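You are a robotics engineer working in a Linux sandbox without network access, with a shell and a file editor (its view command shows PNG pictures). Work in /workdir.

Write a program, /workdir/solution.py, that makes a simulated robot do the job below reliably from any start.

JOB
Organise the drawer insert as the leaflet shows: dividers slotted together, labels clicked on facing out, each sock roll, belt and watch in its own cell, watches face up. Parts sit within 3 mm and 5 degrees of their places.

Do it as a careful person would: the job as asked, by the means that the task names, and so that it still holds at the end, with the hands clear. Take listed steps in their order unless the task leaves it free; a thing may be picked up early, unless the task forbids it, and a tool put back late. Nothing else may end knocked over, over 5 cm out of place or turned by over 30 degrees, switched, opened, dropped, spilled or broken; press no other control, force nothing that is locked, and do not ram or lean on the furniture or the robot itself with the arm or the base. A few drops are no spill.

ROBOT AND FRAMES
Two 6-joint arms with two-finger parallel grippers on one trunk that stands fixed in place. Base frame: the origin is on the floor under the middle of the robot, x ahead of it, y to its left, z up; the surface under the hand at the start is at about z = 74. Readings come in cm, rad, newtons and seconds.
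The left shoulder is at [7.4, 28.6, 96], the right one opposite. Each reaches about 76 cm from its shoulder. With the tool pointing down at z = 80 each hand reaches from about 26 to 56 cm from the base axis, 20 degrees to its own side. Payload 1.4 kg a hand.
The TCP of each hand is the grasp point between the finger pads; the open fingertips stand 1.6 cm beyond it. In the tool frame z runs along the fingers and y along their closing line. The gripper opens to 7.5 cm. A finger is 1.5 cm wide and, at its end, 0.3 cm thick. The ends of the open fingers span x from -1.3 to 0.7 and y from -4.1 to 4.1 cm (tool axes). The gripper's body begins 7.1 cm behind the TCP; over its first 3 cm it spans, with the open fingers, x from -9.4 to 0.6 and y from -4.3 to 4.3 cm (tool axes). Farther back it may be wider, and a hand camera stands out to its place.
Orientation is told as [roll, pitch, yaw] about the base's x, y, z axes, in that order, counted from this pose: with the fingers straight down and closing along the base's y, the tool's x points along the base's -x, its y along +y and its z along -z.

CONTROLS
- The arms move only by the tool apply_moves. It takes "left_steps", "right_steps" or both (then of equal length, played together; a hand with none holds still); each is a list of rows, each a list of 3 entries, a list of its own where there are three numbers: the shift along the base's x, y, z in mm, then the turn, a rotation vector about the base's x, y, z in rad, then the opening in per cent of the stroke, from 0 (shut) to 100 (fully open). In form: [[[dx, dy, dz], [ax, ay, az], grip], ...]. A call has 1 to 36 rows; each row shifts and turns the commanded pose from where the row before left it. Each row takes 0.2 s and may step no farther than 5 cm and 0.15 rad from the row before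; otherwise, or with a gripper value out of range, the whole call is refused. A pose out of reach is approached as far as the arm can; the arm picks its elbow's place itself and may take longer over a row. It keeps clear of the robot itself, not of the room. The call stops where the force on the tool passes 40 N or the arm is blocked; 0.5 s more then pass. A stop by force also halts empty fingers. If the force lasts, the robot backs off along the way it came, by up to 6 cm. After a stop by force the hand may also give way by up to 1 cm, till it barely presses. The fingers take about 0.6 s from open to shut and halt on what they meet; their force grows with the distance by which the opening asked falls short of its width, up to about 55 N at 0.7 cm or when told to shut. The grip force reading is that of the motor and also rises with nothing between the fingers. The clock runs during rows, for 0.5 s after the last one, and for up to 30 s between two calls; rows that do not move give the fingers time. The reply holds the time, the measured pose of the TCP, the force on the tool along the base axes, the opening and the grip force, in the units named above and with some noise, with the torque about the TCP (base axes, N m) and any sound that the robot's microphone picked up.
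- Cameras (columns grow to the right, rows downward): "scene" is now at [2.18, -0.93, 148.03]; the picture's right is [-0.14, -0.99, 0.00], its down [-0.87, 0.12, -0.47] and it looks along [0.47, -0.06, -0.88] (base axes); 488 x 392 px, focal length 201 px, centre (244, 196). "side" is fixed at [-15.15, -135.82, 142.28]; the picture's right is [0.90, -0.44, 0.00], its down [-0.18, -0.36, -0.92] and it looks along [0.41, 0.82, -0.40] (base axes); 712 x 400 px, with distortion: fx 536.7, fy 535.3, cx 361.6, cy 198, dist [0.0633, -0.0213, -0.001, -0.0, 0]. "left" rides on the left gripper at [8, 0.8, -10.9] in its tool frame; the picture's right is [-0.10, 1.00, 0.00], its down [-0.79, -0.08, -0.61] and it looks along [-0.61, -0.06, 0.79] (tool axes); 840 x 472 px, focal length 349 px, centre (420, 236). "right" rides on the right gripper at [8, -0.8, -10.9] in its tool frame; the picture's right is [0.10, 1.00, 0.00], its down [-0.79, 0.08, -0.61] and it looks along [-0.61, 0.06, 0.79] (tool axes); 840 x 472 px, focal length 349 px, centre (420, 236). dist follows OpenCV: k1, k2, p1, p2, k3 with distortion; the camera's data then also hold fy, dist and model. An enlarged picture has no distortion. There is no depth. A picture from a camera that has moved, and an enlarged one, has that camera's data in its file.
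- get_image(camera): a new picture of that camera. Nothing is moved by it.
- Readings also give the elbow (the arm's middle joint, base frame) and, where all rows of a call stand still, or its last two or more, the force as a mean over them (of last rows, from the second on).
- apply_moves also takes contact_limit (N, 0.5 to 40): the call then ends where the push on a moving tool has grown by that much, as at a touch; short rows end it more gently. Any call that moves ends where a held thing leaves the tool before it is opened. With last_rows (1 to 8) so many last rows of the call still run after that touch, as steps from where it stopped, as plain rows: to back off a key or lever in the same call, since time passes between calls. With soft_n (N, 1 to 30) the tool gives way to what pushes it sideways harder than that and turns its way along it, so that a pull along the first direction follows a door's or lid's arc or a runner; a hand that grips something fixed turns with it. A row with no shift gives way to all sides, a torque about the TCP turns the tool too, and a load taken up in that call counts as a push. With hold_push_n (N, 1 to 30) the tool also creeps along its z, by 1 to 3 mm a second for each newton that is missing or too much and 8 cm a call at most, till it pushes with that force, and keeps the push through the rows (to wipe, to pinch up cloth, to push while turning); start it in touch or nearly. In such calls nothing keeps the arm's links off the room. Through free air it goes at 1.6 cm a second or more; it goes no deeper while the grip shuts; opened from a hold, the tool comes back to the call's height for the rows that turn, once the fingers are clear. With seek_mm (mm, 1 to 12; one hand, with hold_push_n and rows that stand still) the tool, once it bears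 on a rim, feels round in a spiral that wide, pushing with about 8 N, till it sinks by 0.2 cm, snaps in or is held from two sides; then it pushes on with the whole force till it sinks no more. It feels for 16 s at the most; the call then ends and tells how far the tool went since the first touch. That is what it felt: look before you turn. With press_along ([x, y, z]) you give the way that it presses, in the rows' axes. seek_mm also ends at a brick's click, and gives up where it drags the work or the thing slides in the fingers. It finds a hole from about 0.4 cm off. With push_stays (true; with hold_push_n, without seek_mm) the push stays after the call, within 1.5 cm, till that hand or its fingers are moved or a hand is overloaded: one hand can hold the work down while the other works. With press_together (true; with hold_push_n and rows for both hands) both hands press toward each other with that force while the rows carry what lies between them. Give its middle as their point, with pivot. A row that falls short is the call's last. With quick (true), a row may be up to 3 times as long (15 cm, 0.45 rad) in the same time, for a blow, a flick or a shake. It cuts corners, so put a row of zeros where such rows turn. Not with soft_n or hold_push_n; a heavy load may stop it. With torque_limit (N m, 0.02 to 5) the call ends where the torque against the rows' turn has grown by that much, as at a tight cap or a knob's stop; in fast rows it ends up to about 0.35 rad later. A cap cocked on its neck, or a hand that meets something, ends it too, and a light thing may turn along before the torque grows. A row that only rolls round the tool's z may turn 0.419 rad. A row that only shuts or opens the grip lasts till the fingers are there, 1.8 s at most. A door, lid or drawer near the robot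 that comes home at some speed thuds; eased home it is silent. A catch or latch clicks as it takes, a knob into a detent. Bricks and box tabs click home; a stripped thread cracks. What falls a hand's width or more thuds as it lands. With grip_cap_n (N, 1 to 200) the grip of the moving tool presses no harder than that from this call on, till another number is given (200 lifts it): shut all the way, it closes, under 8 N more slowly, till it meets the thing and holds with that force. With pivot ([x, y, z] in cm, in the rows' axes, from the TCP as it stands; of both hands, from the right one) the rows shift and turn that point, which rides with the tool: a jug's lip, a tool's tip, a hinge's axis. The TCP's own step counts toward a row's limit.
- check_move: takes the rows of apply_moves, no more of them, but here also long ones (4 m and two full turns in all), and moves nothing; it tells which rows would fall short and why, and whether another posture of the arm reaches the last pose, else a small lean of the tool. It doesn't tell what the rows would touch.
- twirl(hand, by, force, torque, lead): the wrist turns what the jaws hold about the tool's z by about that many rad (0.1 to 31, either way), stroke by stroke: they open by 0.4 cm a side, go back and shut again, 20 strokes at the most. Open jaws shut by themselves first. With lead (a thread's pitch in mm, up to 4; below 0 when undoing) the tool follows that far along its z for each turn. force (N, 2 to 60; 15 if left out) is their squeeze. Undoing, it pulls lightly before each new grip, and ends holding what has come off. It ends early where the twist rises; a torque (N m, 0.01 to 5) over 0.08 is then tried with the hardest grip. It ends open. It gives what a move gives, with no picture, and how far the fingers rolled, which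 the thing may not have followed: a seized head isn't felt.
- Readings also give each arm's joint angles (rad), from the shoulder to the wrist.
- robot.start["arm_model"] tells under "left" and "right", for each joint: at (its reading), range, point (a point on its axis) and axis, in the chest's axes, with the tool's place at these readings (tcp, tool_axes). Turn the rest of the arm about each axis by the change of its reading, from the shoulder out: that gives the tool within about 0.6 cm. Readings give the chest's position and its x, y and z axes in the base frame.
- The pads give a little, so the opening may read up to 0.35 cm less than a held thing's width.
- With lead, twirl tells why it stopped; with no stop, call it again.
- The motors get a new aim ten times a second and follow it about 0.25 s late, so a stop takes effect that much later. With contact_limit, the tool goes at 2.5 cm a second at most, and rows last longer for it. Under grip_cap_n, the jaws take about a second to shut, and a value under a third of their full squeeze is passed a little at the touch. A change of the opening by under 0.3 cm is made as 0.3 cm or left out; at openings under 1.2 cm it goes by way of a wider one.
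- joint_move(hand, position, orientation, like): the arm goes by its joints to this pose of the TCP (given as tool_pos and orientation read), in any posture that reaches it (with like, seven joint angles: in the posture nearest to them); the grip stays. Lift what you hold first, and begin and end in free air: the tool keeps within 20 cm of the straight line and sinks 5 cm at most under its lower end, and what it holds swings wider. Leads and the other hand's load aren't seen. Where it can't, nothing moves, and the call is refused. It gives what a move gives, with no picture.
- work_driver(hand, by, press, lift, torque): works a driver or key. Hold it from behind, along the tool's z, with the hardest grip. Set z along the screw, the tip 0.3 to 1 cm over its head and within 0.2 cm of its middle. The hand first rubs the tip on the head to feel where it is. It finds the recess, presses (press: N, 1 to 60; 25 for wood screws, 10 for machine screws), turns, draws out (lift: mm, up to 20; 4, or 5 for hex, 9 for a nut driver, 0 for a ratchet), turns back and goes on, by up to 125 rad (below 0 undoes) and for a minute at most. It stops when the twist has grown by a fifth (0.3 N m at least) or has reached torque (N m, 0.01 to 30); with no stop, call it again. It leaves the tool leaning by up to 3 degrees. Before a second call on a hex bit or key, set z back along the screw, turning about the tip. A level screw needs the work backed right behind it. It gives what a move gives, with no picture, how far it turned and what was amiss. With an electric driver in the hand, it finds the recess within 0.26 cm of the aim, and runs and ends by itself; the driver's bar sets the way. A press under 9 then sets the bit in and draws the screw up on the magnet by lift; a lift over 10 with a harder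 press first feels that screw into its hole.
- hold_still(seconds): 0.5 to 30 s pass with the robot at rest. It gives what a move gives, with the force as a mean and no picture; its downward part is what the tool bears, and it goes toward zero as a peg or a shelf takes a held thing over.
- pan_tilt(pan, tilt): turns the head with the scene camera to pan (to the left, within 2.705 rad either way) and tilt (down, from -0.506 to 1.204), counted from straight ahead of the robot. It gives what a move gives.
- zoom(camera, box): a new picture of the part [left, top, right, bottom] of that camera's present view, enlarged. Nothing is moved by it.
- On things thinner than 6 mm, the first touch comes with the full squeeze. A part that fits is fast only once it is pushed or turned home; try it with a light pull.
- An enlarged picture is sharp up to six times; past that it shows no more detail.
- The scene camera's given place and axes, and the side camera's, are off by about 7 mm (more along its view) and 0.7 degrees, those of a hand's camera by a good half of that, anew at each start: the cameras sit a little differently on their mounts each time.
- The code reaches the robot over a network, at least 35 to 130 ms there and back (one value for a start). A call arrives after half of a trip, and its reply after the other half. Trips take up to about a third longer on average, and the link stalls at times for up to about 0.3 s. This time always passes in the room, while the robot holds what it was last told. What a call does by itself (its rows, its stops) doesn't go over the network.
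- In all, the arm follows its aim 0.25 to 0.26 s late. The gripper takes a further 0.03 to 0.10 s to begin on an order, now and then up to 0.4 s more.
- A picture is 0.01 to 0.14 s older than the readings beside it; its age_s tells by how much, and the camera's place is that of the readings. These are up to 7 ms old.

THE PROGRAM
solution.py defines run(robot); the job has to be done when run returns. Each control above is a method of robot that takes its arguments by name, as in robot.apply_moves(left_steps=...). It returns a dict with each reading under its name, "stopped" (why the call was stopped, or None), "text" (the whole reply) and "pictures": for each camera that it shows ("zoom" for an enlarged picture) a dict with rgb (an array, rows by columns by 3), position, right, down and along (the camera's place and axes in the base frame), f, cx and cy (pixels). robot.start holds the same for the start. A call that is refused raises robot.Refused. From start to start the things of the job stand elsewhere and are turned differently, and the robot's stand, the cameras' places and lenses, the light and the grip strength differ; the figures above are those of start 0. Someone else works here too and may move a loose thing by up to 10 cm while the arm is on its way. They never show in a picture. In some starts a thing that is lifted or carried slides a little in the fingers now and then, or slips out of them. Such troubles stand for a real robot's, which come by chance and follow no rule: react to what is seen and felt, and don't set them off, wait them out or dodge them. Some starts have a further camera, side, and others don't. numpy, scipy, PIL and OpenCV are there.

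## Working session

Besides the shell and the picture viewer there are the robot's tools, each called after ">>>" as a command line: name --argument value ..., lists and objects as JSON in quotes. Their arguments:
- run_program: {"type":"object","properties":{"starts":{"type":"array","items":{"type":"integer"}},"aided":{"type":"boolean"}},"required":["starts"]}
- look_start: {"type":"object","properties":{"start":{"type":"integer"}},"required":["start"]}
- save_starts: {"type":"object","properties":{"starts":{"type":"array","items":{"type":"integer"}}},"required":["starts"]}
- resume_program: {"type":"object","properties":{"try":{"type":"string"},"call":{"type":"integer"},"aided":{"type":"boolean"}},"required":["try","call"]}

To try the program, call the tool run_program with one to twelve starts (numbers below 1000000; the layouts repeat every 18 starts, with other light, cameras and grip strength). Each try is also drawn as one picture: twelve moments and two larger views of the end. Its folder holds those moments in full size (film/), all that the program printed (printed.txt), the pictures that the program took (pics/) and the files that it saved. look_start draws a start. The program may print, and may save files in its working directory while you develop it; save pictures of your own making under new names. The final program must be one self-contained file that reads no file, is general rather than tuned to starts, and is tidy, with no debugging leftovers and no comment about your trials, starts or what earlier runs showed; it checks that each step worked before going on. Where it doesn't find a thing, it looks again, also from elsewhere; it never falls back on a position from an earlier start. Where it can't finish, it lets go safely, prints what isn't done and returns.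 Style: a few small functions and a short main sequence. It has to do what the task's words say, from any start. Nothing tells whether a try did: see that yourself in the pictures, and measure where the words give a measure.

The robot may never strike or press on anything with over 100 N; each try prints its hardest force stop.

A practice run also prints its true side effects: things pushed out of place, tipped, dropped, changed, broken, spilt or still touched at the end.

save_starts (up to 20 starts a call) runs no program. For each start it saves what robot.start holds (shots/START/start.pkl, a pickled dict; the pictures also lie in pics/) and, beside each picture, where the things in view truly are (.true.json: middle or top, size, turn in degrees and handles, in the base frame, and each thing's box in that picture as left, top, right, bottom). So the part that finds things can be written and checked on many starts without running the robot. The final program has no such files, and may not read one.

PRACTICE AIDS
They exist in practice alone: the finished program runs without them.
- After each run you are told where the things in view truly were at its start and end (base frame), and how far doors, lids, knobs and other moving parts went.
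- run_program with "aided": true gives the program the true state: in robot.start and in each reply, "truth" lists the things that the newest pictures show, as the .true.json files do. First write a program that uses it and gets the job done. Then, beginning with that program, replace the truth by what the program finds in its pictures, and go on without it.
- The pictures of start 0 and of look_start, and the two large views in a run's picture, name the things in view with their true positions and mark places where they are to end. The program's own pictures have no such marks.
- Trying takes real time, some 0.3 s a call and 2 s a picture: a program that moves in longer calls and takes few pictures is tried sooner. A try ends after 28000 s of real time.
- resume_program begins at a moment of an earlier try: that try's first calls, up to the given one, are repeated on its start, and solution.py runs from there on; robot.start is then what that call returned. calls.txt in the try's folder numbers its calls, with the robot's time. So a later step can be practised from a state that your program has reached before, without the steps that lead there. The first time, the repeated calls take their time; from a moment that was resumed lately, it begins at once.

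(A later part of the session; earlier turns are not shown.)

View /workdir/dev/t.png

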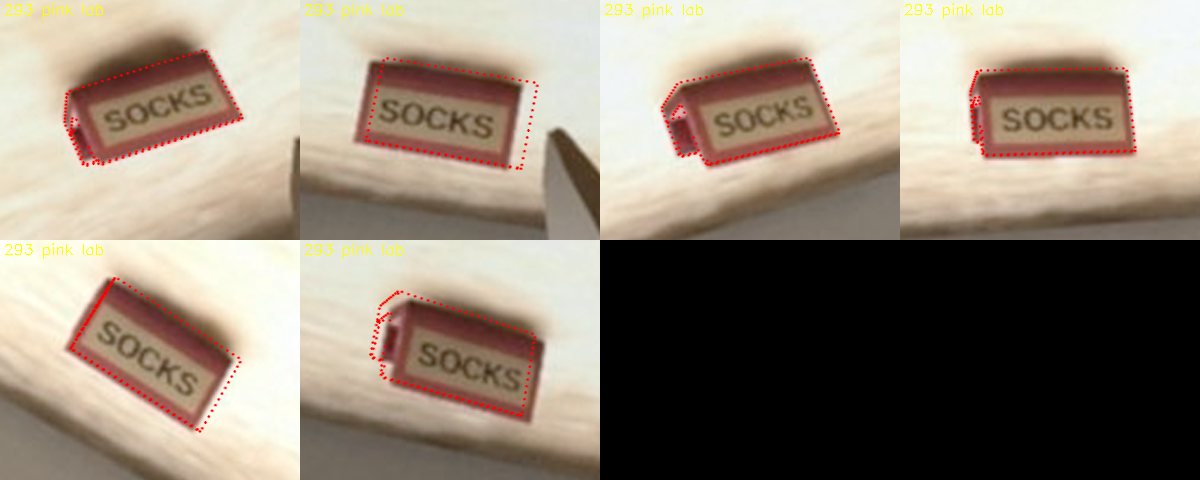

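```bash
cd /workdir; wc -l src/*; cat dev/build.sh; cat dev/x6.py; cat src/a_head.py src/z_main.py
```

```text
   134 src/a_head.py
   143 src/b_models.py
   196 src/c_vision.py
   294 src/c_vision2.py
   148 src/d_arm.py
   202 src/e_motion.py
   222 src/f_bench.py
   311 src/g_carry.py
    99 src/h_dividers.py
   119 src/i_labels.py
   198 src/j_items.py
    53 src/z_main.py
  2119 total
#!/bin/bash
# usage: dev/build.sh experiment.py
cd /workdir
( for f in src/[a-z]_*.py; do cat $f; echo; echo; done; [ -n "$1" ] && cat dev/trace.py "$@" ) > solution.py
python -c "import ast;ast.parse(open('solution.py').read())"
run = traced(run)
"""Organises the drawer insert: dividers, labels, socks, belts and watches, as its leaflet shows.

Lengths are in cm. The world frame has its origin in the middle of the insert's underside, x toward
the insert's back wall, y to the left and z up. Things are modelled as unions of convex solids and
found by fitting these models to pictures; the same fits calibrate both arms while they work.
"""
import contextlib
import functools
import itertools
from collections import namedtuple

import cv2
import numpy as np
from scipy.optimize import least_squares, linear_sum_assignment
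from scipy.spatial import ConvexHull
from scipy.spatial.transform import Rotation

DEG = np.pi / 180
RNG = np.random.default_rng(0)


class Trouble(Exception):
    """A step did not work out."""


# ---------------------------------------------------------------- geometry

def rx(a):
    c, s = np.cos(a), np.sin(a)
    return np.array([[1, 0, 0], [0, c, -s], [0, s, c]])


def ry(a):
    c, s = np.cos(a), np.sin(a)
    return np.array([[c, 0, s], [0, 1, 0], [-s, 0, c]])


def rz(a):
    c, s = np.cos(a), np.sin(a)
    return np.array([[c, -s, 0], [s, c, 0], [0, 0, 1]])


def frame(R=np.eye(3), p=(0, 0, 0)):
    T = np.eye(4)
    T[:3, :3], T[:3, 3] = R, p
    return T


def shift(x=0.0, y=0.0, z=0.0):
    return frame(p=(x, y, z))


def inv(T):
    return frame(T[:3, :3].T, -T[:3, :3].T @ T[:3, 3])


def apply(T, points):
    return np.asarray(points, float) @ T[:3, :3].T + T[:3, 3]


def nudge(T, x, centre=None):
    """T shifted by x[:3] and turned by the rotation vector x[3:] about a centre (or its origin)."""
    centre = T[:3, 3] if centre is None else centre
    R = cv2.Rodrigues(np.array(x[3:], float))[0]
    return frame(R @ T[:3, :3], R @ (T[:3, 3] - centre) + centre + x[:3])


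def gap(A, B):
    """The shift and the turn that nudge A onto B."""
    return np.r_[B[:3, 3] - A[:3, 3], Rotation.from_matrix(B[:3, :3] @ A[:3, :3].T).as_rotvec()]


def norm(v):
    return np.linalg.norm(v, axis=-1)


def spread(shifts, turns, axes=np.eye(3)):
    """The uncertainty of a pose, from standard deviations (cm, degrees) along the given axes."""
    return np.kron(np.eye(2), axes) * np.r_[np.ones(3) * shifts, np.ones(3) * turns * DEG]


def box(xs, ys, zs):
    return np.array(list(itertools.product(xs, ys, zs)), float)


def prism(outline, span, axis):
    """The corners of a flat outline drawn out along one axis."""
    return np.vstack([np.insert(np.array(outline, float), axis, s, axis=1) for s in span])


class Shape:
    """A union of convex solids, each given as (corners, rough colour); stickers have no edges to fit."""

    def __init__(self, solids, step=0.4, stickers=()):
        self.solids, points, dirs, sharp = solids + list(stickers), [], [], []
        for corners, _ in solids:
            hull = ConvexHull(corners)
            for i, k in itertools.product(range(hull.nsimplex), range(3)):
                j = hull.neighbors[i, k]
                flatness = hull.equations[i, :3] @ hull.equations[j, :3]
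                if i < j and flatness < 0.999:
                    a, b = corners[np.delete(hull.simplices[i], k)]
                    n = int(np.ceil(norm(b - a) / step))
                    points.append(a + np.outer((np.arange(n) + 0.5) / n, b - a))
                    dirs.append(np.tile((b - a) / norm(b - a), (n, 1)))
                    sharp += [flatness < 0.55] * n
        self.faces = [np.float32(np.unique(ConvexHull(c).equations.round(5) + 0.0, axis=0))
                      for c, _ in self.solids]
        self.points, self.dirs, self.sharp = np.vstack(points), np.vstack(dirs), np.array(sharp)
        self.low = np.array([c.min(0) for c, _ in solids])
        self.high = np.array([c.max(0) for c, _ in solids])
        self.corners = np.vstack([c for c, _ in solids])


class Thing:
    """A shape at a pose in the world."""

    def __init__(self, shape, T=np.eye(4), name=''):
        self.shape, self.T, self.name = shape, T, name

    def middle(self):
        return apply(self.T, (self.shape.low.min(0) + self.shape.high.max(0)) / 2)

    def distance(self, points, cap=2.0):
        """How far each point lies outside this thing (below 0: inside), up to cap."""
        local = apply(inv(self.T), points)
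        d = np.full(len(local), cap)
        near = (self.shape.low < local.max(0) + cap) & (self.shape.high > local.min(0) - cap)
        for k in np.flatnonzero(near.all(1)):
            faces = self.shape.faces[k]
            d = np.minimum(d, (faces[:, :3] @ local.T + faces[:, 3:]).max(0))
        return d


# ---------------------------------------------------------------- the job

def prepare(bench):
    for arm in bench.arms:
        bench.park(arm)
    bench.find_kit()
    bench.calibrate(bench.right)
    bench.park(bench.right)
    bench.calibrate(bench.left)


def do_step(bench, parts, attempts=2):
    """One step of the leaflet; a part that gives trouble is tried again after the others."""
    for attempt in range(attempts):
        for part in parts:
            if not part.done:
                part.known = part.known and not attempt
                bring(bench, part)
                checkpoint(bench, part.name.replace(' ', '_'))
    return all(part.done for part in parts)


def check_items(bench):
    """Looks over the filled insert from the head, and sees to items that have been disturbed."""
    views = [bench.balance(view, *bench.items) for view in bench.from_above(bench.insert.middle())]
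    bench.follow_insert()
    for item in bench.items:
        if item.known and not item.still_there(bench, views):
            item.known = item.done = False
    do_step(bench, bench.items, 1)


def organise(bench):
    prepare(bench)
    if not (do_step(bench, bench.dividers[:2]) and do_step(bench, bench.dividers[2:])):
        raise Trouble('without all dividers there are no cells to fill')
    bench.insert.shape = SHADED_INSERT
    for parts in bench.labels, bench.items[:6], bench.items[6:]:
        do_step(bench, parts)
    check_items(bench)


def run(robot):
    bench = Bench(robot, make_dividers(), make_labels(), make_items())
    try:
        organise(bench)
    except (Trouble, robot.Refused) as trouble:
        print(f'Stopping: {trouble}')
    for arm in bench.arms:
        with contextlib.suppress(Trouble, robot.Refused):
            bench.park(arm)
    missing = [part.name for part in bench.parts if not part.done]
    print('Not done: ' + ', '.join(missing) if missing else 'The drawer insert is organised.')
```

```bash
cd /workdir; cat src/f_bench.py src/g_carry.py
```

```text
# ---------------------------------------------------------------- the work place

def copies(things):
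    return [Thing(t.shape, t.T) for t in things]


def shifted(view, X):
    """Moves a view, with the hand that it sees, by the transform X."""
    for part in [view] + view.cover:
        part.T = X @ part.T


class Bench:
    """What is known of the work place, and the ways to look at it."""

    def __init__(self, robot, dividers, labels, items):
        self.robot, self.dividers, self.labels, self.items = robot, dividers, labels, items
        self.left, self.right = self.arms = Arm(robot, 'left'), Arm(robot, 'right')
        self.parts = dividers + labels + items
        self.insert, self.rack = self.kit = [Thing(INSERT), Thing(RACK)]
        self.unseen, self.limits, self.focus = [UNSEEN], [], np.zeros(3)
        self.head = self.lookout = None

    def things(self, *but):
        """Everything that is known to stand on the table."""
        but += tuple(arm.held for arm in self.arms)
        return [t for t in self.kit + self.parts + self.unseen if t.T is not None and t not in but]

    def scenery(self, *but):
        """What pictures should show: no part whose whereabouts are in doubt."""
        return self.things(*but, *[part for part in self.parts if not part.known]) + self.limits[:1]

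    def other(self, arm):
        return self.left if arm is self.right else self.right

    def bounds(self):
        return self.limits + [clutter(*np.round(self.focus[:2]))]

    def obstacles(self, arm):
        return self.things() + self.bounds() + [Thing(GUARD, self.other(arm).T)]

    def fits(self, arm, T, margin):
        """Whether a hand reaches a pose and has room there."""
        return arm.room(T) > 0.06 and clearance(arm.parts(T), self.obstacles(arm), margin) >= margin

    def travel(self, arm, T, margin=1.5):
        if arm.room(T) < -0.04:
            raise Trouble(f'a pose is out of reach of the {arm.side} arm')
        if arm is self.right:
            self.lookout = None
        arm.swing(arm.calibration.angles(T), self.obstacles(arm), margin)

    def park(self, arm):
        s = 1 if arm is self.left else -1
        goal = angles_for(inv(FEET[arm.side]) @ hand_pose((13, 55 * s, 100), 70 * DEG * s))
        if arm is self.right:
            self.lookout = None
        if abs(goal - arm.q).max() > 0.1:
            arm.swing(goal, self.obstacles(arm) if self.limits else [])

    def make_way(self, arm, watch=False):
        """Takes the other arm aside; the right one can go where its camera watches the insert."""
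        if arm is self.right or not watch:
            self.park(self.other(arm))
        elif not self.lookout:
            poses = (hand_pose((x, -37, 25), yaw * DEG, pitch * DEG)
                     for pitch in (42, 28) for yaw in (80, 68, 56) for x in (-4, 2, -8))
            pose = next((T for T in poses if self.right.room(T) > 0.1), None)
            if pose is None:
                return self.park(self.right)
            self.right.grip(0, 1)
            self.travel(self.right, pose)
            self.lookout = self.look(self.right)

    def picture(self, camera, T):
        """A new view from a camera that is thought to be at this pose, or at a function of its own."""
        picture = self.robot.get_image(camera=camera)['pictures'][camera]
        view = View(picture, T(camera_pose(picture)))
        view.camera, view.picture = camera, picture
        return view

    def enlarged(self, view, point, breadth):
        """A new and sharper view of so many cm around a point of a view whose camera has not moved."""
        half = view.f * breadth / 2 / norm(point - view.T[:3, 3]) * view.size / view.size[0]
        half = np.clip(half, view.size / 12, view.size / 2.2)
        middle = np.clip(view.pixel(np.array(point, float)), half, view.size - half)
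        zoom = self.robot.zoom(camera=view.camera, box=np.r_[middle - half, middle + half].tolist())
        zoom = zoom['pictures']['zoom']
        close = View(zoom, view.T @ inv(camera_pose(view.picture)) @ camera_pose(zoom))
        close.cover = view.cover + [t for arm in self.arms if arm.side != view.camera and self.limits
                                    for t in arm.outline()]
        return close

    def watch(self, point, breadth):
        """Views of a place from the head and, if it is on the lookout, from the right hand."""
        return [self.enlarged(view, point, breadth) for view in (self.head, self.lookout) if view]

    def find_kit(self):
        """Finds the insert and the rack with the head's camera, and from them the arms' feet."""
        for tilt in (1.0, 0.9, 1.1):
            self.robot.pan_tilt(pan=0.05, tilt=tilt)
            view, kit = self.picture('scene', lambda T: shift(-42, 0, -74.8) @ T), copies(self.things(UNSEEN))
            search(view, kit, [], spread([7, 7, 0.7], [0.7, 0.7, 3]), np.zeros(3), 0.7, 8)
            shifted(view, inv(kit[0].T))
            views = [self.enlarged(view, (0, y, 0), 78) for y in (-30, 0, 30)]
            kit = copies(self.things(UNSEEN))
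            share = fit(views, kit, [], spread(0.5, 0.5), np.zeros(3))[0]
            log('kit', share)
            if share > 0.62:
                break
        else:
            raise Trouble('the drawer insert was not found')
        shifted(view, inv(kit[0].T))
        told = camera_pose(view.picture)
        base = frame(rz(gap(told, view.T)[5]), view.T[:3, 3]) @ shift(*-told[:3, 3])
        self.head, self.limits = view, [Thing(PLATFORM, base), Thing(PLATFORM, base @ shift(1.3)), LEAFLET]
        for arm in self.arms:
            arm.calibration.foot = base @ FEET[arm.side]
            arm.update(arm.reply)

    def on_insert(self, T):
        return (abs(apply(inv(self.insert.T), T[:3, 3])[:2]) < (13, 16)).all()

    def follow_insert(self):
        """Measures the insert again; if it has been shifted, its places and contents go along."""
        riders = [t for t in self.things(self.rack, UNSEEN) if self.on_insert(t.T)]
        view, others = self.enlarged(self.head, self.insert.middle(), 56), self.scenery(*riders)
        centre, near, far = self.insert.T[:3, 3], copies(riders), copies(riders)
        share = fit([view], near, others, spread([0.15, 0.15, 0], [0, 0, 0.5]), centre)[0]
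        if share < 0.5:
            better = search(view, far, others, spread([4, 4, 0], [0, 0, 10]), centre, 0.6)[0]
            share, near = (better, far) if better > share + 0.15 else (share, near)
        X = near[0].T @ inv(self.insert.T)
        log('  insert', round(share, 2), gap(np.eye(4), X)[[0, 1, 5]] * [1, 1, 57]); keep(None, 'insert', view, riders[1:])
        if share > 0.5 and norm(apply(X, INSERT.corners) - INSERT.corners).max() > 0.2:
            for thing in riders:
                thing.T = X @ thing.T
            for part in self.parts:
                part.place = X @ part.place
            return X
        return np.eye(4)

    def look(self, arm):
        """A view from a hand's camera, placed by the kit; it also refines the arm's calibration."""
        calibration = arm.calibration
        view = self.picture(arm.side, lambda _: calibration.camera(arm.q, arm.play))
        view.cover, eye = hand_parts(view.T @ inv(calibration.mount), arm.width), view.T[:3, 3]
        rates = calibration.rates(arm.q, arm.play)
        doubt = calibration.doubt(rates)
        blur = norm(pixel_rates(view, apply(view.T, [[0, 0, 28]] * 2), np.eye(2), eye) @ doubt).max()
        marks = self.kit + [d for d in self.dividers if d.known and d is not arm.held]
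        kit, others = copies(marks), self.scenery(*marks) + self.other(arm).outline() + arm.parts()[4:]
        view.share, info = fit([view], kit, others, 1.5 * doubt, eye) if blur < 4 else (0.0, None)
        if view.share < 0.5:
            far = copies(marks)
            share, far_info = search(view, far, others, doubt * max(1.3, 5 / blur), eye, 0.7)
            if share > max(0.55, view.share + 0.15):
                view.share, info, kit = share, far_info, far
        if view.share > 0.35:
            shifted(view, self.insert.T @ inv(kit[0].T))
            calibration.learn(arm.q, arm.play, rates, view.T, info)
            arm.update(arm.reply)
        return view

    def calibrate(self, arm):
        """Shows the kit to a hand's camera in varied postures, the first of them well above it."""
        s = 1 if arm is self.left else -1
        stances = [((-2, 4 * s, 20), -25 * s, 15, 0), ((-6, 14 * s, 20), 15 * s, 5, 0),
                   ((0, 2 * s, 15), -70 * s, 25, 0), ((-4, 8 * s, 14), 30 * s, 20, 15 * s),
                   ((2, 22 * s, 14), -40 * s, 0, -10 * s), ((-9, -4 * s, 13), -95 * s, 20, 0),
                   ((0, 0, 13), 0, 30, 0), ((-4, 16 * s, 12), -80 * s, -10, 0),
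                   ((6, -6 * s, 13), -35 * s, 20, 0)]
        calibration, pictures = arm.calibration, []
        for p, *turns in stances:
            poses = [hand_pose(p, *np.add(turns, (0, lean, 0)) * DEG) for lean in (0, 10, 20, 30)]
            for T in [T for T in poses if self.fits(arm, T, 3)][:1]:
                self.travel(arm, T, 3)
                pictures.append(self.look(arm).picture)
                calibration.renew()
        calibration.mount, share = find_mount(pictures, calibration.mount, arm.width)
        log('mount', arm.side, share, calibration.mount[:3, 3], len(calibration.sightings))
        if len(calibration.sightings) < 4 or share < 0.5:
            raise Trouble(f'the {arm.side} arm could not be calibrated')
        calibration.renew()
        arm.update(arm.reply)

    def inspect(self, point, count=1, back=7.5):
        """Views of a point from the nearer hand's camera: a steep one first, then from other sides."""
        point = np.array(point, float)
        arm = min(self.arms, key=lambda a: norm(a.calibration.foot[:3, 3] - point) - 8 * (a is self.left))
        self.make_way(arm, self.lookout and point[1] > -5)
        if arm.opening < 7.5:
            arm.grip(7.5, 1)
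        turns = itertools.product(range(-150, 151, 15), (-20, -10, 0, 10, 20, 32, 45), (0, -22, 22, -42, 42))
        poses = [hand_pose(point, *np.multiply(angles, DEG)) @ shift(z=-back) for angles in turns]
        poses = [T for T in poses if arm.room(T) > 0.12]
        eyes = np.array([(T @ arm.calibration.mount)[:3, 3] - point for T in poses]).reshape(-1, 3)
        eyes /= norm(eyes)[:, None]
        merit = eyes[:, 2] - [0.05 * abs(arm.calibration.angles(T, rounds=0) - arm.q).max() for T in poses]
        apart, views = np.full(len(poses), 0.6), []
        for _ in range(count):
            for k in np.argsort(-merit - 1.5 * apart):
                sight = point + np.outer(np.arange(3.5, back + 10, 0.3), eyes[k])
                if (self.fits(arm, poses[k], 1.5)
                        and all(t.distance(sight).min() > 0.3 for t in self.kit + self.limits)):
                    self.travel(arm, poses[k])
                    views.append(self.look(arm))
                    apart = np.minimum(apart, norm(eyes - eyes[k]))
                    break
        home = (arm.calibration.foot[:3, 3] - point) * (1, 1, 0)
        if len(views) < count and (norm(home) > 55 or point[0] > 20):      # too far out: aim short of it
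            return self.inspect(point + 3 * home / norm(home), count, back)
        return [self.balance(view) for view in views]

    def balance(self, view, *but):
        return balance(view, self.scenery(UNSEEN, *but))

    def from_above(self, *points):
        """The head's views of these places, with both arms out of its way."""
        for arm in self.arms:
            self.park(arm)
        return [self.balance(self.enlarged(self.head, point, 60)) for point in points]
# ---------------------------------------------------------------- picking up and putting down

Grasp = namedtuple('Grasp', 'T width cost')     # the hand's pose on a part, and the width it holds
Spot = namedtuple('Spot', 'put rest way cost', defaults=[0.0])   # where a part is let go and rests, and how
LAST_RESORT = 2.0                               # the cost of a grasp that is only taken at need


class Part(Thing):
    """A thing that has to be brought to its place; its kind tells how it is found, held and checked."""
    squeeze, loose = 200, (0.12, 3.0)   # the force of the grip on it; how far it shifts and turns in that
    hover, headroom = 4.5, 6.0          # how far over a spot it is brought, and the arm has to reach
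    watched = True                      # whether the right hand's camera is to watch it being fitted
    drags = 4                           # how often it may yet be drawn over the ground

    def __init__(self, name, shape, place, T=None):
        super().__init__(shape, T, name)
        self.place, self.known, self.done = place, T is not None, False
        self.breadth, self.failed = 1.6 * norm(np.ptp(shape.corners, axis=0)), []

    def slack(self, T):
        """How much wider than it the fingers open to take it from a pose."""
        return 1.0

    def stops(self, bench):
        return []

    def refuges(self, bench):
        """Where else it can be laid down when it cannot go back to where it came from."""
        return []

    def vantage(self, arm, hand):
        """Where the hand takes a last look before it goes to this pose."""
        return raised(hand, 6)

    def colour_test(self, views, others):
        """A function that tells how much its colour in these views speaks for a trial of it."""
        return lambda trial: 0.0

    def nearly_placed(self):
        """Whether all that it lacks is a shift over the ground."""
        return False

    def clearing(self, bench):
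        """The straight shift over the ground that best frees it from the things around it."""
        corners = apply(self.T, self.shape.corners)
        sides = ConvexHull(corners[:, :2]).equations
        edges = np.vstack([apply(t.T, t.shape.points) for t in bench.things(self) + bench.bounds()])
        near = (edges[:, 2] > corners[:, 2].min() - 0.3) & (norm((edges - self.middle())[:, :2]) < 12)
        edges = np.unique(np.round(edges[near, :2] * 5), axis=0) / 5
        steps = np.arange(0.1, 6, 0.2)[:, None, None] * rounded(1, 1, 2, 48)
        room = np.array([((edges - ring[:, None]) @ sides[:, :2].T + sides[:, 2]).max(2).min(1) for ring in steps])
        free = np.minimum.accumulate(room) > min(room[0].min(), 0.3) - 0.1
        merit = np.minimum(room, 2.5) - 0.1 * steps[..., 0] - 0.05 * norm(steps) + 9 * free
        return steps.reshape(-1, 2)[merit.argmax()]


def grasp_at(centre, R, depth, width, cost=0.0):
    """A grasp whose fingertips go this deep past a centre."""
    return Grasp(frame(R, centre) @ shift(0.13, 0, depth - 1.52), width, cost)


def reach_ease(arm, hand, headroom):
    """How easily an arm reaches a pose and the way up from it, up to 1; below 0: not safely."""
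    if hand[2, 2] > -0.35 or arm.room(hand) < 0:
        return -9.0
    return min(1.0, (min(arm.room(hand), arm.room(raised(hand, headroom))) - 0.08) / 0.25)


def space_ease(hand, opening, obstacles):
    """How much room a hand has at a pose, up to 1; below 0: too little."""
    *fingers, body = hand_parts(hand, opening)
    return min(1.0, (clearance(fingers, obstacles, 0.3) - 0.09) / 0.06,
               (clearance(hand_parts(raised(hand, 0.4), opening)[:2], obstacles, 0.6) - 0.12) / 0.4,
               clearance([body, Thing(WRIST_PARTS, hand)], obstacles, 1.6) - 0.6)


def shuts_freely(hand, width, obstacles):
    return clearance(hand_parts(hand, width)[:2], obstacles, 0.1) > 0


def strain(hand):
    """A cost for leaning; a high one where that lays the hand's camera flat or one finger over the other."""
    return 0.5 * np.arccos(-hand[2, 2].clip(-1, 1)) ** 2 + 2 * (hand[2, 0] < -0.75) + 3 * hand[2, 1] ** 2


def plan_move(bench, part):
    """The arm, grasp and spot that begin the shortest series of regrasps to the part's place."""
    obstacles, memory = bench.things(part) + bench.bounds(), {}
    choices = list(itertools.product(bench.arms, part.grasps()))
    favoured = [(arm, grasp) for arm, grasp in choices if grasp.cost < LAST_RESORT and not any(
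        a is arm and abs(g.T - grasp.T).max() < 0.3 for a, g in part.failed)]

    def recall(function, hand, key, *args):
        entry = function, (hand.round(2) + 0.0).tobytes(), key
        if entry not in memory:
            memory[entry] = function(*args)
        return memory[entry]

    def moves(T, level, least):
        """The worth of each way from a pose to the spots of a level, given with their onward worth."""
        for arm, grasp in favoured if least >= 0 else choices:
            for spot, onward in level:
                ends = (T @ grasp.T, grasp.width + part.slack(T)), (spot.put @ grasp.T, grasp.width + 0.4)
                ease = recall(reach_ease, ends[0][0], (arm, 0), arm, ends[0][0], 6)
                if ease <= least:
                    break
                ease = min(ease, recall(reach_ease, ends[1][0], (arm, 1), arm, ends[1][0], part.headroom))
                for hand, opening in ends:
                    if ease > least:
                        ease = min(ease, recall(space_ease, hand, opening, hand, opening, obstacles))
                if ease > least and recall(shuts_freely, ends[0][0], 0, ends[0][0], grasp.width, obstacles):
                    yield onward + ease - grasp.cost - sum(strain(hand) for hand, _ in ends), arm, grasp, spot

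    for least in (0.0, -0.3):
        level, rest = [(goal, -goal.cost) for goal in part.goals(bench)], part.stops(bench)
        while level:
            best = max(moves(part.T, level, least), key=lambda move: move[0], default=None)
            if best:
                return best[1:]
            worth = [[move[0] for move in moves(stop.rest, level, least + 0.1)] for stop in rest]
            level = [(stop, max(w)) for stop, w in zip(rest, worth) if w]
            rest = [stop for stop, w in zip(rest, worth) if not w]
    return None, None, None


def plan_drag(bench, part):
    """The arm, the pose of its shut fingers on the top of a part, and the step to draw that by."""
    corners, obstacles = apply(part.T, part.shape.corners), bench.things(part) + bench.bounds()
    whole, tips, plans = part.clearing(bench), box((-0.72, 0.46), (-0.29, 0.29), (1.52,)), []
    top = corners[corners[:, 2] > corners[:, 2].max() - 0.2].mean(0)
    top[:2] -= 0.17 * np.ptp(corners[:, 2]) * whole / norm(whole)     # behind the middle, lest it tip
    for arm, lean, spin in itertools.product(bench.arms, (0, 12, 22, *range(30, 66, 5)), range(-105, 106, 15)):
        away = top - arm.calibration.foot[:3, 3]
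        hand = hand_pose(top + (0, 0, 1), np.arctan2(away[1], away[0]), lean * DEG) @ frame(rz(spin * DEG))
        heights = tips @ hand[2, :3]
        hand = hand @ shift(*-tips[heights < heights.min() + 0.05].mean(0))
        if arm.room(hand) > 0 and norm(whole) > 0.15:
            for _ in range(3):
                hand = shift(z=-clearance(hand_parts(hand, 0), [part])) @ hand
            ease = {k: min(reach_ease(arm, T, 5), space_ease(T, 0, obstacles))
                    for k in (0, 0.4, 1) for T in [shift(*k * whole) @ hand]}
            plans += [(min(ease[0], ease[k]) + 3 * k - strain(hand), arm, hand, k * whole)
                      for k in (0.4, 1) if min(ease[0], ease[k]) > -0.3]
    return max(plans, key=lambda plan: plan[0], default=(None,) * 4)[1:]


def drag(bench, arm, hand, step):
    """Bears lightly on a part with the shut fingers and draws it over the ground."""
    bench.make_way(arm)
    arm.span = 0.0
    arm.grip(0, 1)
    bench.travel(arm, raised(hand, 5))
    bench.look(arm)
    arm.settle(shift(z=0.7) @ hand, 0.15)
    arm.slide(hand, 0.7, False)
    arm.bear(hand, (0, 0, -3), hand[:3, 3])
    goal = shift(*step * (1 + 0.2 / norm(step))) @ arm.T
    for _ in range(12):
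        left = gap(arm.T, goal)
        if left[:2] @ step < 0.1 * norm(step) or left[2] > 0.6:
            break
        arm.urge(shift(*left[:2] / max(1, norm(left[:2]))) @ arm.T)
    arm.relax()
    arm.back_off(5)


def pick_up(bench, arm, part, grasp):
    """Takes a part and lifts it, once it has been seen in its place from right above."""
    bench.make_way(arm, part.watched)
    arm.grip(grasp.width + part.slack(part.T), 1)
    bench.travel(arm, part.vantage(arm, part.T @ grasp.T))
    part.confirm(bench, arm)
    hand = part.T @ grasp.T
    arm.settle(raised(hand, 2.5), 0.2)
    arm.descend(raised(hand, 1.1), 0.2)
    arm.descend(hand, 0.12)
    if norm(gap(hand, arm.T)[:3]) > 0.5:
        raise Trouble('the fingers do not get down beside it')
    arm.grip(0, 1, grip_cap_n=part.squeeze)
    log('  picked', bench.robot.n, 'width', arm.width, 'of', grasp.width, 'force', arm.reply[arm.side + '_grasp_force'], gap(hand, arm.T)[:3])
    if not 0.5 * grasp.width < arm.width < grasp.width + 0.9:
        raise Trouble('the fingers did not catch it')
    x = gap(inv(grasp.T), inv(arm.T) @ part.T)
    part.T, arm.span = arm.T @ nudge(inv(grasp.T), x * [1, 0, 1, 0, 1, 0]), grasp.width
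    arm.take(part)
    arm.back_off()


def measure(part, views, others, near, far, centre):
    """Fits a part to views within the near doubt; or within the far one, where that is clearly better."""
    results, bonus = [], part.colour_test(views, others)
    for afar, scale, handicap in ((0, 1, 0), (0, 0.5, 0.03), (1, 1, 0.1), (1, 1, 0.1)):
        trial = Thing(part.shape, part.T)
        if afar:
            match(views, [trial], others, far, centre)
        share = fit(views, [trial], others, scale * near, centre)[0]
        results.append((share + bonus(trial) - handicap, trial.T))
        if results[0][0] > 0.8:
            break
    log('  measure', part.name, *[(round(float(s), 2), gap(part.T, T)[:3], (gap(part.T, T)[3:] / DEG).round(1)) for s, T in results[:1] + sorted(results[1:], key=lambda r: -r[0])[:1]])
    share, part.T = max(results, key=lambda r: r[0])
    for v in views: keep(None, 'measure', v, [part])
    return share


def check_hold(bench, arm):
    """Measures where a held part sits between the fingers, in which it may have slid."""
    part, axes = arm.held, arm.T[:3, :3]
    views = [bench.look(arm)] + bench.watch(part.middle(), part.breadth)
    slide, turn = part.loose
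    near = spread([slide, 0.04, slide], [0.2 * turn, turn, 0.2 * turn], axes)
    far = spread([0.5, 0.02, 0.5], [0.1, min(125 / part.breadth, 12), 0.1], axes)
    measure(part, views, bench.scenery(), near, far, arm.T[:3, 3])
    arm.take(part)


def set_down(bench, arm, place):
    """Lowers a part stage by stage, watching that it does not catch on anything, and lets go."""
    hand = place @ inv(arm.hold)
    arm.settle(shift(z=arm.held.hover - 1.5) @ hand, 0.25)
    for height, within in ((2.5, 0.25), (0.5, 0.1), (0, 0.13)):
        arm.descend(shift(z=height) @ hand, within)
    log('  set down', gap(place, arm.held.T)[:3], gap(place, arm.held.T)[3:] / DEG)
    room = clearance(hand_parts(arm.T, arm.span)[:2], bench.things(), 0.8)
    log('  room', round(room, 2))
    arm.let_go(max(2 * room - 0.2, 0.45))


def deliver(bench, arm, spot, tries=4):
    """Brings the held part to a spot and leaves it there."""
    part = arm.held
    try:
        bench.travel(arm, shift(z=part.hover) @ spot.put @ inv(arm.hold))
        X = bench.follow_insert() if bench.on_insert(spot.put) else np.eye(4)
        if not np.allclose(X, np.eye(4)):
            spot = spot._replace(put=X @ spot.put, rest=X @ spot.rest)
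            bench.travel(arm, shift(z=part.hover) @ spot.put @ inv(arm.hold))
        check_hold(bench, arm)
        spot.way(bench, arm, spot.put)
        part.T = spot.rest
    except Trouble as trouble:
        if not arm.held or tries == 1:
            raise
        print(f'{part.name}: {trouble}; trying again')
        arm.back_off(max(1.0, spot.put[2, 3] + part.hover - part.T[2, 3]))
        deliver(bench, arm, spot, tries - 1)


def lay_down(bench, arm, origin):
    """Takes a held part back to where it came from, or else to the nearest refuge within reach."""
    spots = sorted(arm.held.refuges(bench), key=lambda spot: norm(gap(arm.held.T, spot.put)[3:]))
    hands = [(spot, spot.put @ inv(arm.hold)) for spot in spots]
    spots = [spot for spot, hand in hands if reach_ease(arm, hand, arm.held.headroom) > 0
             and space_ease(hand, arm.width, bench.things() + bench.bounds()) > 0]
    for spot in [Spot(origin, origin, set_down)] + spots[:2]:
        with contextlib.suppress(Trouble):
            if arm.held:
                arm.back_off(3)
                deliver(bench, arm, spot, 1)


def recover(bench, arm, origin):
    """Frees a hand after a mishap."""
    for step in (lambda: arm.held and lay_down(bench, arm, origin), arm.let_go,
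                 lambda: arm.astray and arm.back_off(2)):
        with contextlib.suppress(Trouble):
            step()


def bring(bench, part, mishaps=4):
    """Brings a part to its place, by way of stops where one grasp will not do. Tells if it is there."""
    for _ in range(mishaps + 12):
        arm = grasp = None
        try:
            if not part.known:
                bench.follow_insert()
                part.locate(bench)
                part.known = True
            if part.done or not mishaps:
                break
            origin, bench.focus = part.T, part.middle()
            if not (part.nearly_placed() and part.drags):
                arm, grasp, spot = plan_move(bench, part)
            if not arm and part.drags and (part.nearly_placed() or part.goals(bench)):
                arm, hand, step = plan_drag(bench, part)
                part.drags = part.drags - 1 if arm else 0
                log('DRAG', part.name, bench.robot.n, step, arm and (arm.side, describe(hand)))
                if arm:
                    drag(bench, arm, hand, step)
                    part.T, part.known = shift(*step) @ part.T, False
                continue
            if not arm:
                log('NO PLAN', part.name, part.T)
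                break
            log('MOVE', part.name, bench.robot.n, arm.side, grasp.width, 'from', part.T[:3, 3], describe(part.T @ grasp.T), 'to', spot.put[:3, 3], describe(spot.put @ grasp.T), spot.way.__name__, 't', arm.reply['time'])
            pick_up(bench, arm, part, grasp)
            deliver(bench, arm, spot)
            part.review(bench, arm)
        except Trouble as trouble:
            print(f'{part.name}: {trouble}')
            log('TROUBLE', bench.robot.n, part.name, trouble)
            part.known, mishaps = False, mishaps - 1
            part.failed += [(arm, grasp)] if grasp else []
            for hand in bench.arms:
                if hand is arm or hand.astray:
                    recover(bench, hand, origin if arm else None)
            if arm:
                part.T = shift(z=min(0, max(origin[2, 3], 2.4) - part.middle()[2])) @ part.T
            if mishaps < 0:
                break
    return part.done
```

```bash
cd /workdir; cat src/h_dividers.py src/i_labels.py
```

```text
# ---------------------------------------------------------------- dividers

def slot_divider(bench, arm, place):
    """Dips one end under the rim, finds the wall with it, levels out and slides down the slots."""
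    half = arm.held.shape.high[0, 0]

    def ends():
        return apply(arm.hold, [(-half, 0, -2), (half, 0, -2)])

    def pose(along, height, tilt=0.0, aside=0.0):
        corner = shift(half + along, aside, height - FLOOR_Z - 2) @ frame(ry(tilt))
        return place @ corner @ shift(-half, 0, 2) @ inv(arm.hold)

    def work_to(goal):
        """Goes by short steps, since it wedges unless it is kept level; tells how far short it ends."""
        least, stalls = np.inf, 0
        while True:
            left = abs(apply(arm.T, ends())[:, 2].mean() - goal)
            least, stalls = (left, 0) if left < least - 0.15 else (least, stalls + 1)
            if stalls % 2:
                check_hold(bench, arm)
            heights = apply(arm.T, ends())[:, 2]
            lag = max(heights - goal, key=abs)
            if stalls: log('   stall', stalls, apply(inv(place) @ arm.T, ends()).ravel() + [half, 0, 2.8, -half, 0, 2.8])
            if abs(lag) < 0.35 or stalls == 7:
                return abs(lag)
            step = 1.0 if np.ptp(heights) < 0.3 else 0.3
            T = pose(0, goal + lag - np.clip(lag, -step, step), 0, (0, 0, 0.2, -0.2, 0.4, -0.4, 0)[stalls])
            arm.slide(T, 0.4, False)
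            if lag < 0 or heights.max() < 4.1 or stalls > 4:
                for _ in range((stalls + 3) // 4):
                    arm.urge(T)

    tilt = 0.75 / half
    arm.settle(pose(-0.7, 7, tilt), 0.25, ends())
    arm.settle(pose(-0.7, 5.3, tilt), 0.2, ends())
    arm.slide(pose(0.4, 5.4, tilt), 0.4, False)
    arm.slide(pose(0.4, 5.4), 0.4, False)
    arm.settle(pose(0, 5.3), 0.13, ends())
    if work_to(FLOOR_Z) > 0.8:
        log('  jam')
        work_to(RIM_Z)
        raise Trouble('it does not go down its slots')
    arm.bear(pose(0, FLOOR_Z), (0, 0, -8), arm.T[:3, 3])
    arm.relax()
    log('  slotted', apply(inv(place) @ arm.T, ends()).ravel() + [half, 0, 2.8, -half, 0, 2.8])
    arm.let_go()


class Divider(Part):
    loose, hover, headroom = (0.12, 0.55), 7.0, 10.0

    def slack(self, T):
        return 2.0

    def grasps(self):
        return [grasp_at((x, 0, z), hand_pose(0, 0, lean * DEG)[:3, :3], 0.5, 0.4,
                         0.1 * abs(x) + 0.01 * abs(lean - 11) + 0.3 * z)
                for lean in (0, 10, 17, 24, 30, 36) for z in (-0.3, 0.7)
                for x in ((-1.8, 1.8, -5.5, -9.3) if self.shape is LONG else (0, -1.5, -6.5))]

    def goals(self, bench):
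        return [Spot(self.place, self.place, slot_divider)]

    def measure(self, bench, views, slide):
        axes = self.T[:3, :3]
        return measure(self, views, bench.scenery(self), spread([0.1, 0.05, 0.1], [0.1, 0.4, 0.15], axes),
                       spread([slide, 0.02, 0.6], [0.1, 2, 0.1], axes), self.T[:3, 3])

    def locate(self, bench):
        views = bench.from_above(self.middle())
        bench.follow_insert()
        views += bench.inspect(self.middle(), 2, 14)
        if self.measure(bench, views, 3) < 0.45:
            raise Trouble('it was not found')
        self.done = self.seated()

    def confirm(self, bench, arm):
        if self.measure(bench, [bench.look(arm)] + bench.watch(self.middle(), self.breadth), 1) < 0.4:
            raise Trouble('it is not where it was')

    def seated(self):
        misses = apply(self.T, self.shape.corners) - apply(self.place, self.shape.corners)
        return max(abs(misses[:, :2]).max(), misses[:, 2].max(), -misses[:, 2].min() / 2) < 0.3

    def review(self, bench, arm):
        share = self.measure(bench, [bench.look(arm)] + bench.watch(self.middle(), self.breadth), 0.02)
        self.done = share > 0.4 and self.seated()
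        if not self.done:
            raise Trouble('it is not seated')
        self.T = self.place


def make_dividers():
    places = [frame(rz(-90 * DEG), (x, 0, FLOOR_Z + 2)) for x in LONG_X]
    places += [shift(0, y, FLOOR_Z + 2) for y in SHORT_Y]
    names = 'back long', 'front long', 'right short', 'middle short', 'left short'
    return [Divider(name + ' divider', LONG if 'long' in name else SHORT, place, shift(2, y, 2))
            for name, place, y in zip(names, places, RACK_Y)]
# ---------------------------------------------------------------- labels

def straddle(arm, place):
    """Lowers a label's long leg beside the wall, leans it on the wall and slides the label down."""
    tips = apply(arm.hold, box((-0.7,), (-2.2, 2.2), (-2,)))
    for x, z in ((-0.35, 2.3), (-0.35, 0.7)):
        arm.settle(place @ shift(x, 0, z) @ inv(arm.hold), 0.13, tips)
    for x, z in ((0.2, 0.7), (0.1, 0)):
        arm.slide(place @ shift(x, 0, z) @ inv(arm.hold), 0.3, False)
    log('  straddle', gap(place, arm.held.T)[:3], gap(place, arm.held.T)[3:] / DEG)
    if arm.held.T[2, 3] > place[2, 3] + 0.3:
        arm.slide(place @ shift(0.1, 0, -0.15) @ inv(arm.hold), 0.3, False)
    if arm.held.T[2, 3] > place[2, 3] + 0.3:
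        raise Trouble('it does not go over the wall')


def hang_label(bench, arm, place):
    straddle(arm, place)
    arm.let_go()


def click_label(bench, arm, place):
    """Presses a label onto the wall, harder and harder, till it is heard to snap home."""
    label, arm.heard = arm.held, ''
    straddle(arm, shift(z=0.7) @ place)
    for force in (5, 11, 17, 23, 29):
        arm.bear(place @ inv(arm.hold), (0, 0, -force), place[:3, 3])
        log('  press', force, gap(place, arm.held.T)[:3], gap(place, arm.held.T)[3:] / DEG, arm.reply[arm.side + '_wrist_force'], arm.heard)
        label.done = 'snap' in arm.heard or 'click' in arm.heard
        if label.done:
            break
    arm.relax()
    if not label.done:
        raise Trouble('it does not click on')
    arm.let_go()


class Label(Part):
    def grasps(self):
        """From all round it: by its ends, by its legs, and from its web to its short leg."""
        grasps = []
        for angle, flip in itertools.product(np.arange(48) * 7.5 * DEG, (0, np.pi)):
            R = ry(angle) @ rz(flip)
            grasps.append(grasp_at((0, 0, 0.2 if R[2, 2] < 0.2 else -0.4), R, 0.4, 4.4))
            for y in (0, -1.1, 1.1):
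                if abs(R[2, 2]) > 0.7:
                    grasps.append(grasp_at((0, y, -0.3), rz(90 * DEG) @ R, 0.4, 1.68, 0.3 * abs(y)))
                if R[2, 2] < -0.7:
                    grasps.append(grasp_at((0.4, y, -0.3), ry(90 * DEG) @ rz(90 * DEG) @ R, 0.6, 1.6,
                                           0.7 + 0.3 * abs(y)))
        return grasps

    def goals(self, bench):
        return [Spot(self.place, self.place, click_label)]

    def stops(self, bench):
        """It can hang on the insert's left wall, or be laid or tipped over on the empty rack."""
        stops = [Spot(shift(z=0.7) @ T, T, hang_label)
                 for T in (bench.insert.T @ frame(rz(90 * DEG), (x, 15.5, RIM_Z)) for x in (-8.3, 0, 8.3))]
        others = bench.things(self, *bench.kit)
        middle = max([(2, 28, 1), (2, 23, 1), (2, 33, 1)],
                     key=lambda p: min(t.distance([p], 5)[0] for t in others))
        for yaw, (turn, tilt) in itertools.product(np.arange(8) * 45, ((90, 0), (90, 25), (180, 0), (180, 30))):
            poses = [frame(rz(yaw * DEG) @ ry(-angle * DEG), middle) for angle in (turn + tilt, turn)]
            put, rest = [shift(z=-apply(T, self.shape.corners)[:, 2].min()) @ T for T in poses]
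            stops.append(Spot(shift(z=0.05) @ put, rest, set_down))
        return stops

    def leads(self, bench):
        """Places where it may be: where it was, then where its colour shows in ever more views."""
        if self.T is not None:
            yield self.middle()
        surveys = [lambda: bench.from_above((2, 36, 1), (0, 0, 3))]
        places = [(-11, 38, 1), (2, 40, 1), (15, 39, 1), (0, 26, 1), (-6, 0, 3), (8, 0, 3), (-15, 12, 1), (-15, -12, 1)]
        if self.T is not None:
            places.sort(key=lambda p: norm(p - self.middle()))
        tried = []
        for survey in surveys + [functools.partial(bench.inspect, p, 1, 14) for p in places]:
            blobs = [blob for view in survey() for blob in label_blobs(view, self.name)]
            log('  leads', self.name, [(round(b[0]), b[1][:2].round()) for b in blobs])
            for _, point, _ in sorted(blobs, key=lambda blob: -blob[0])[:2]:
                if -19 < point[0] < 35 and -16 < point[1] < 59 and all(norm(point - p) > 2 for p in tried):
                    tried.append(point)
                    yield point

    def locate(self, bench):
        for point in self.leads(bench):
            for count in (3, 6):
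                views = bench.inspect(point, count)
                T, share, lead = fit_label(views, self.name, point, bench.scenery(self), self.T)
                if T is None or share > 0.5 and lead > 0.08:
                    break
            for v in views: keep(None, self.name, v, [Thing(self.shape, T, self.name)] if share else [])
            log('  located', self.name, round(share, 2), round(lead, 2), share and (T[:3, 3], T[:3, 0], T[:3, 2]))
            if share > 0.45:
                self.T = T
                return
        raise Trouble('it was not found')

    def colour_test(self, views, others):
        seen = [(view, label_signs(balance(view, others), self.name, self.middle())) for view in views]
        seen = [entry for entry in seen if entry[1].max() > 0]
        return lambda trial: (sum(max(0, agreement(*entry, trial, others)) - 0.75 for entry in seen) / 2
                              - 0.1 * norm(gap(self.T, trial.T) * [1, 1, 1, 3, 3, 3]))

    def confirm(self, bench, arm):
        trial, view = Thing(self.shape, self.T, self.name), bench.look(arm)
        share = fit([view], [trial], bench.scenery(self), spread(0.08, 1.5))[0]
        log('  confirm', round(share, 2), gap(self.T, trial.T)[:3], gap(self.T, trial.T)[3:] / DEG); keep(None, 'confirm', view, [trial])
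        if share < 0.36:
            raise Trouble('it is not where it was')
        self.T = trial.T

    def review(self, bench, arm):
        self.known = self.done


def make_labels():
    return [Label(name, shape, shift(-12.5, y, RIM_Z)) for name, (shape, y) in LABELS.items()]
```

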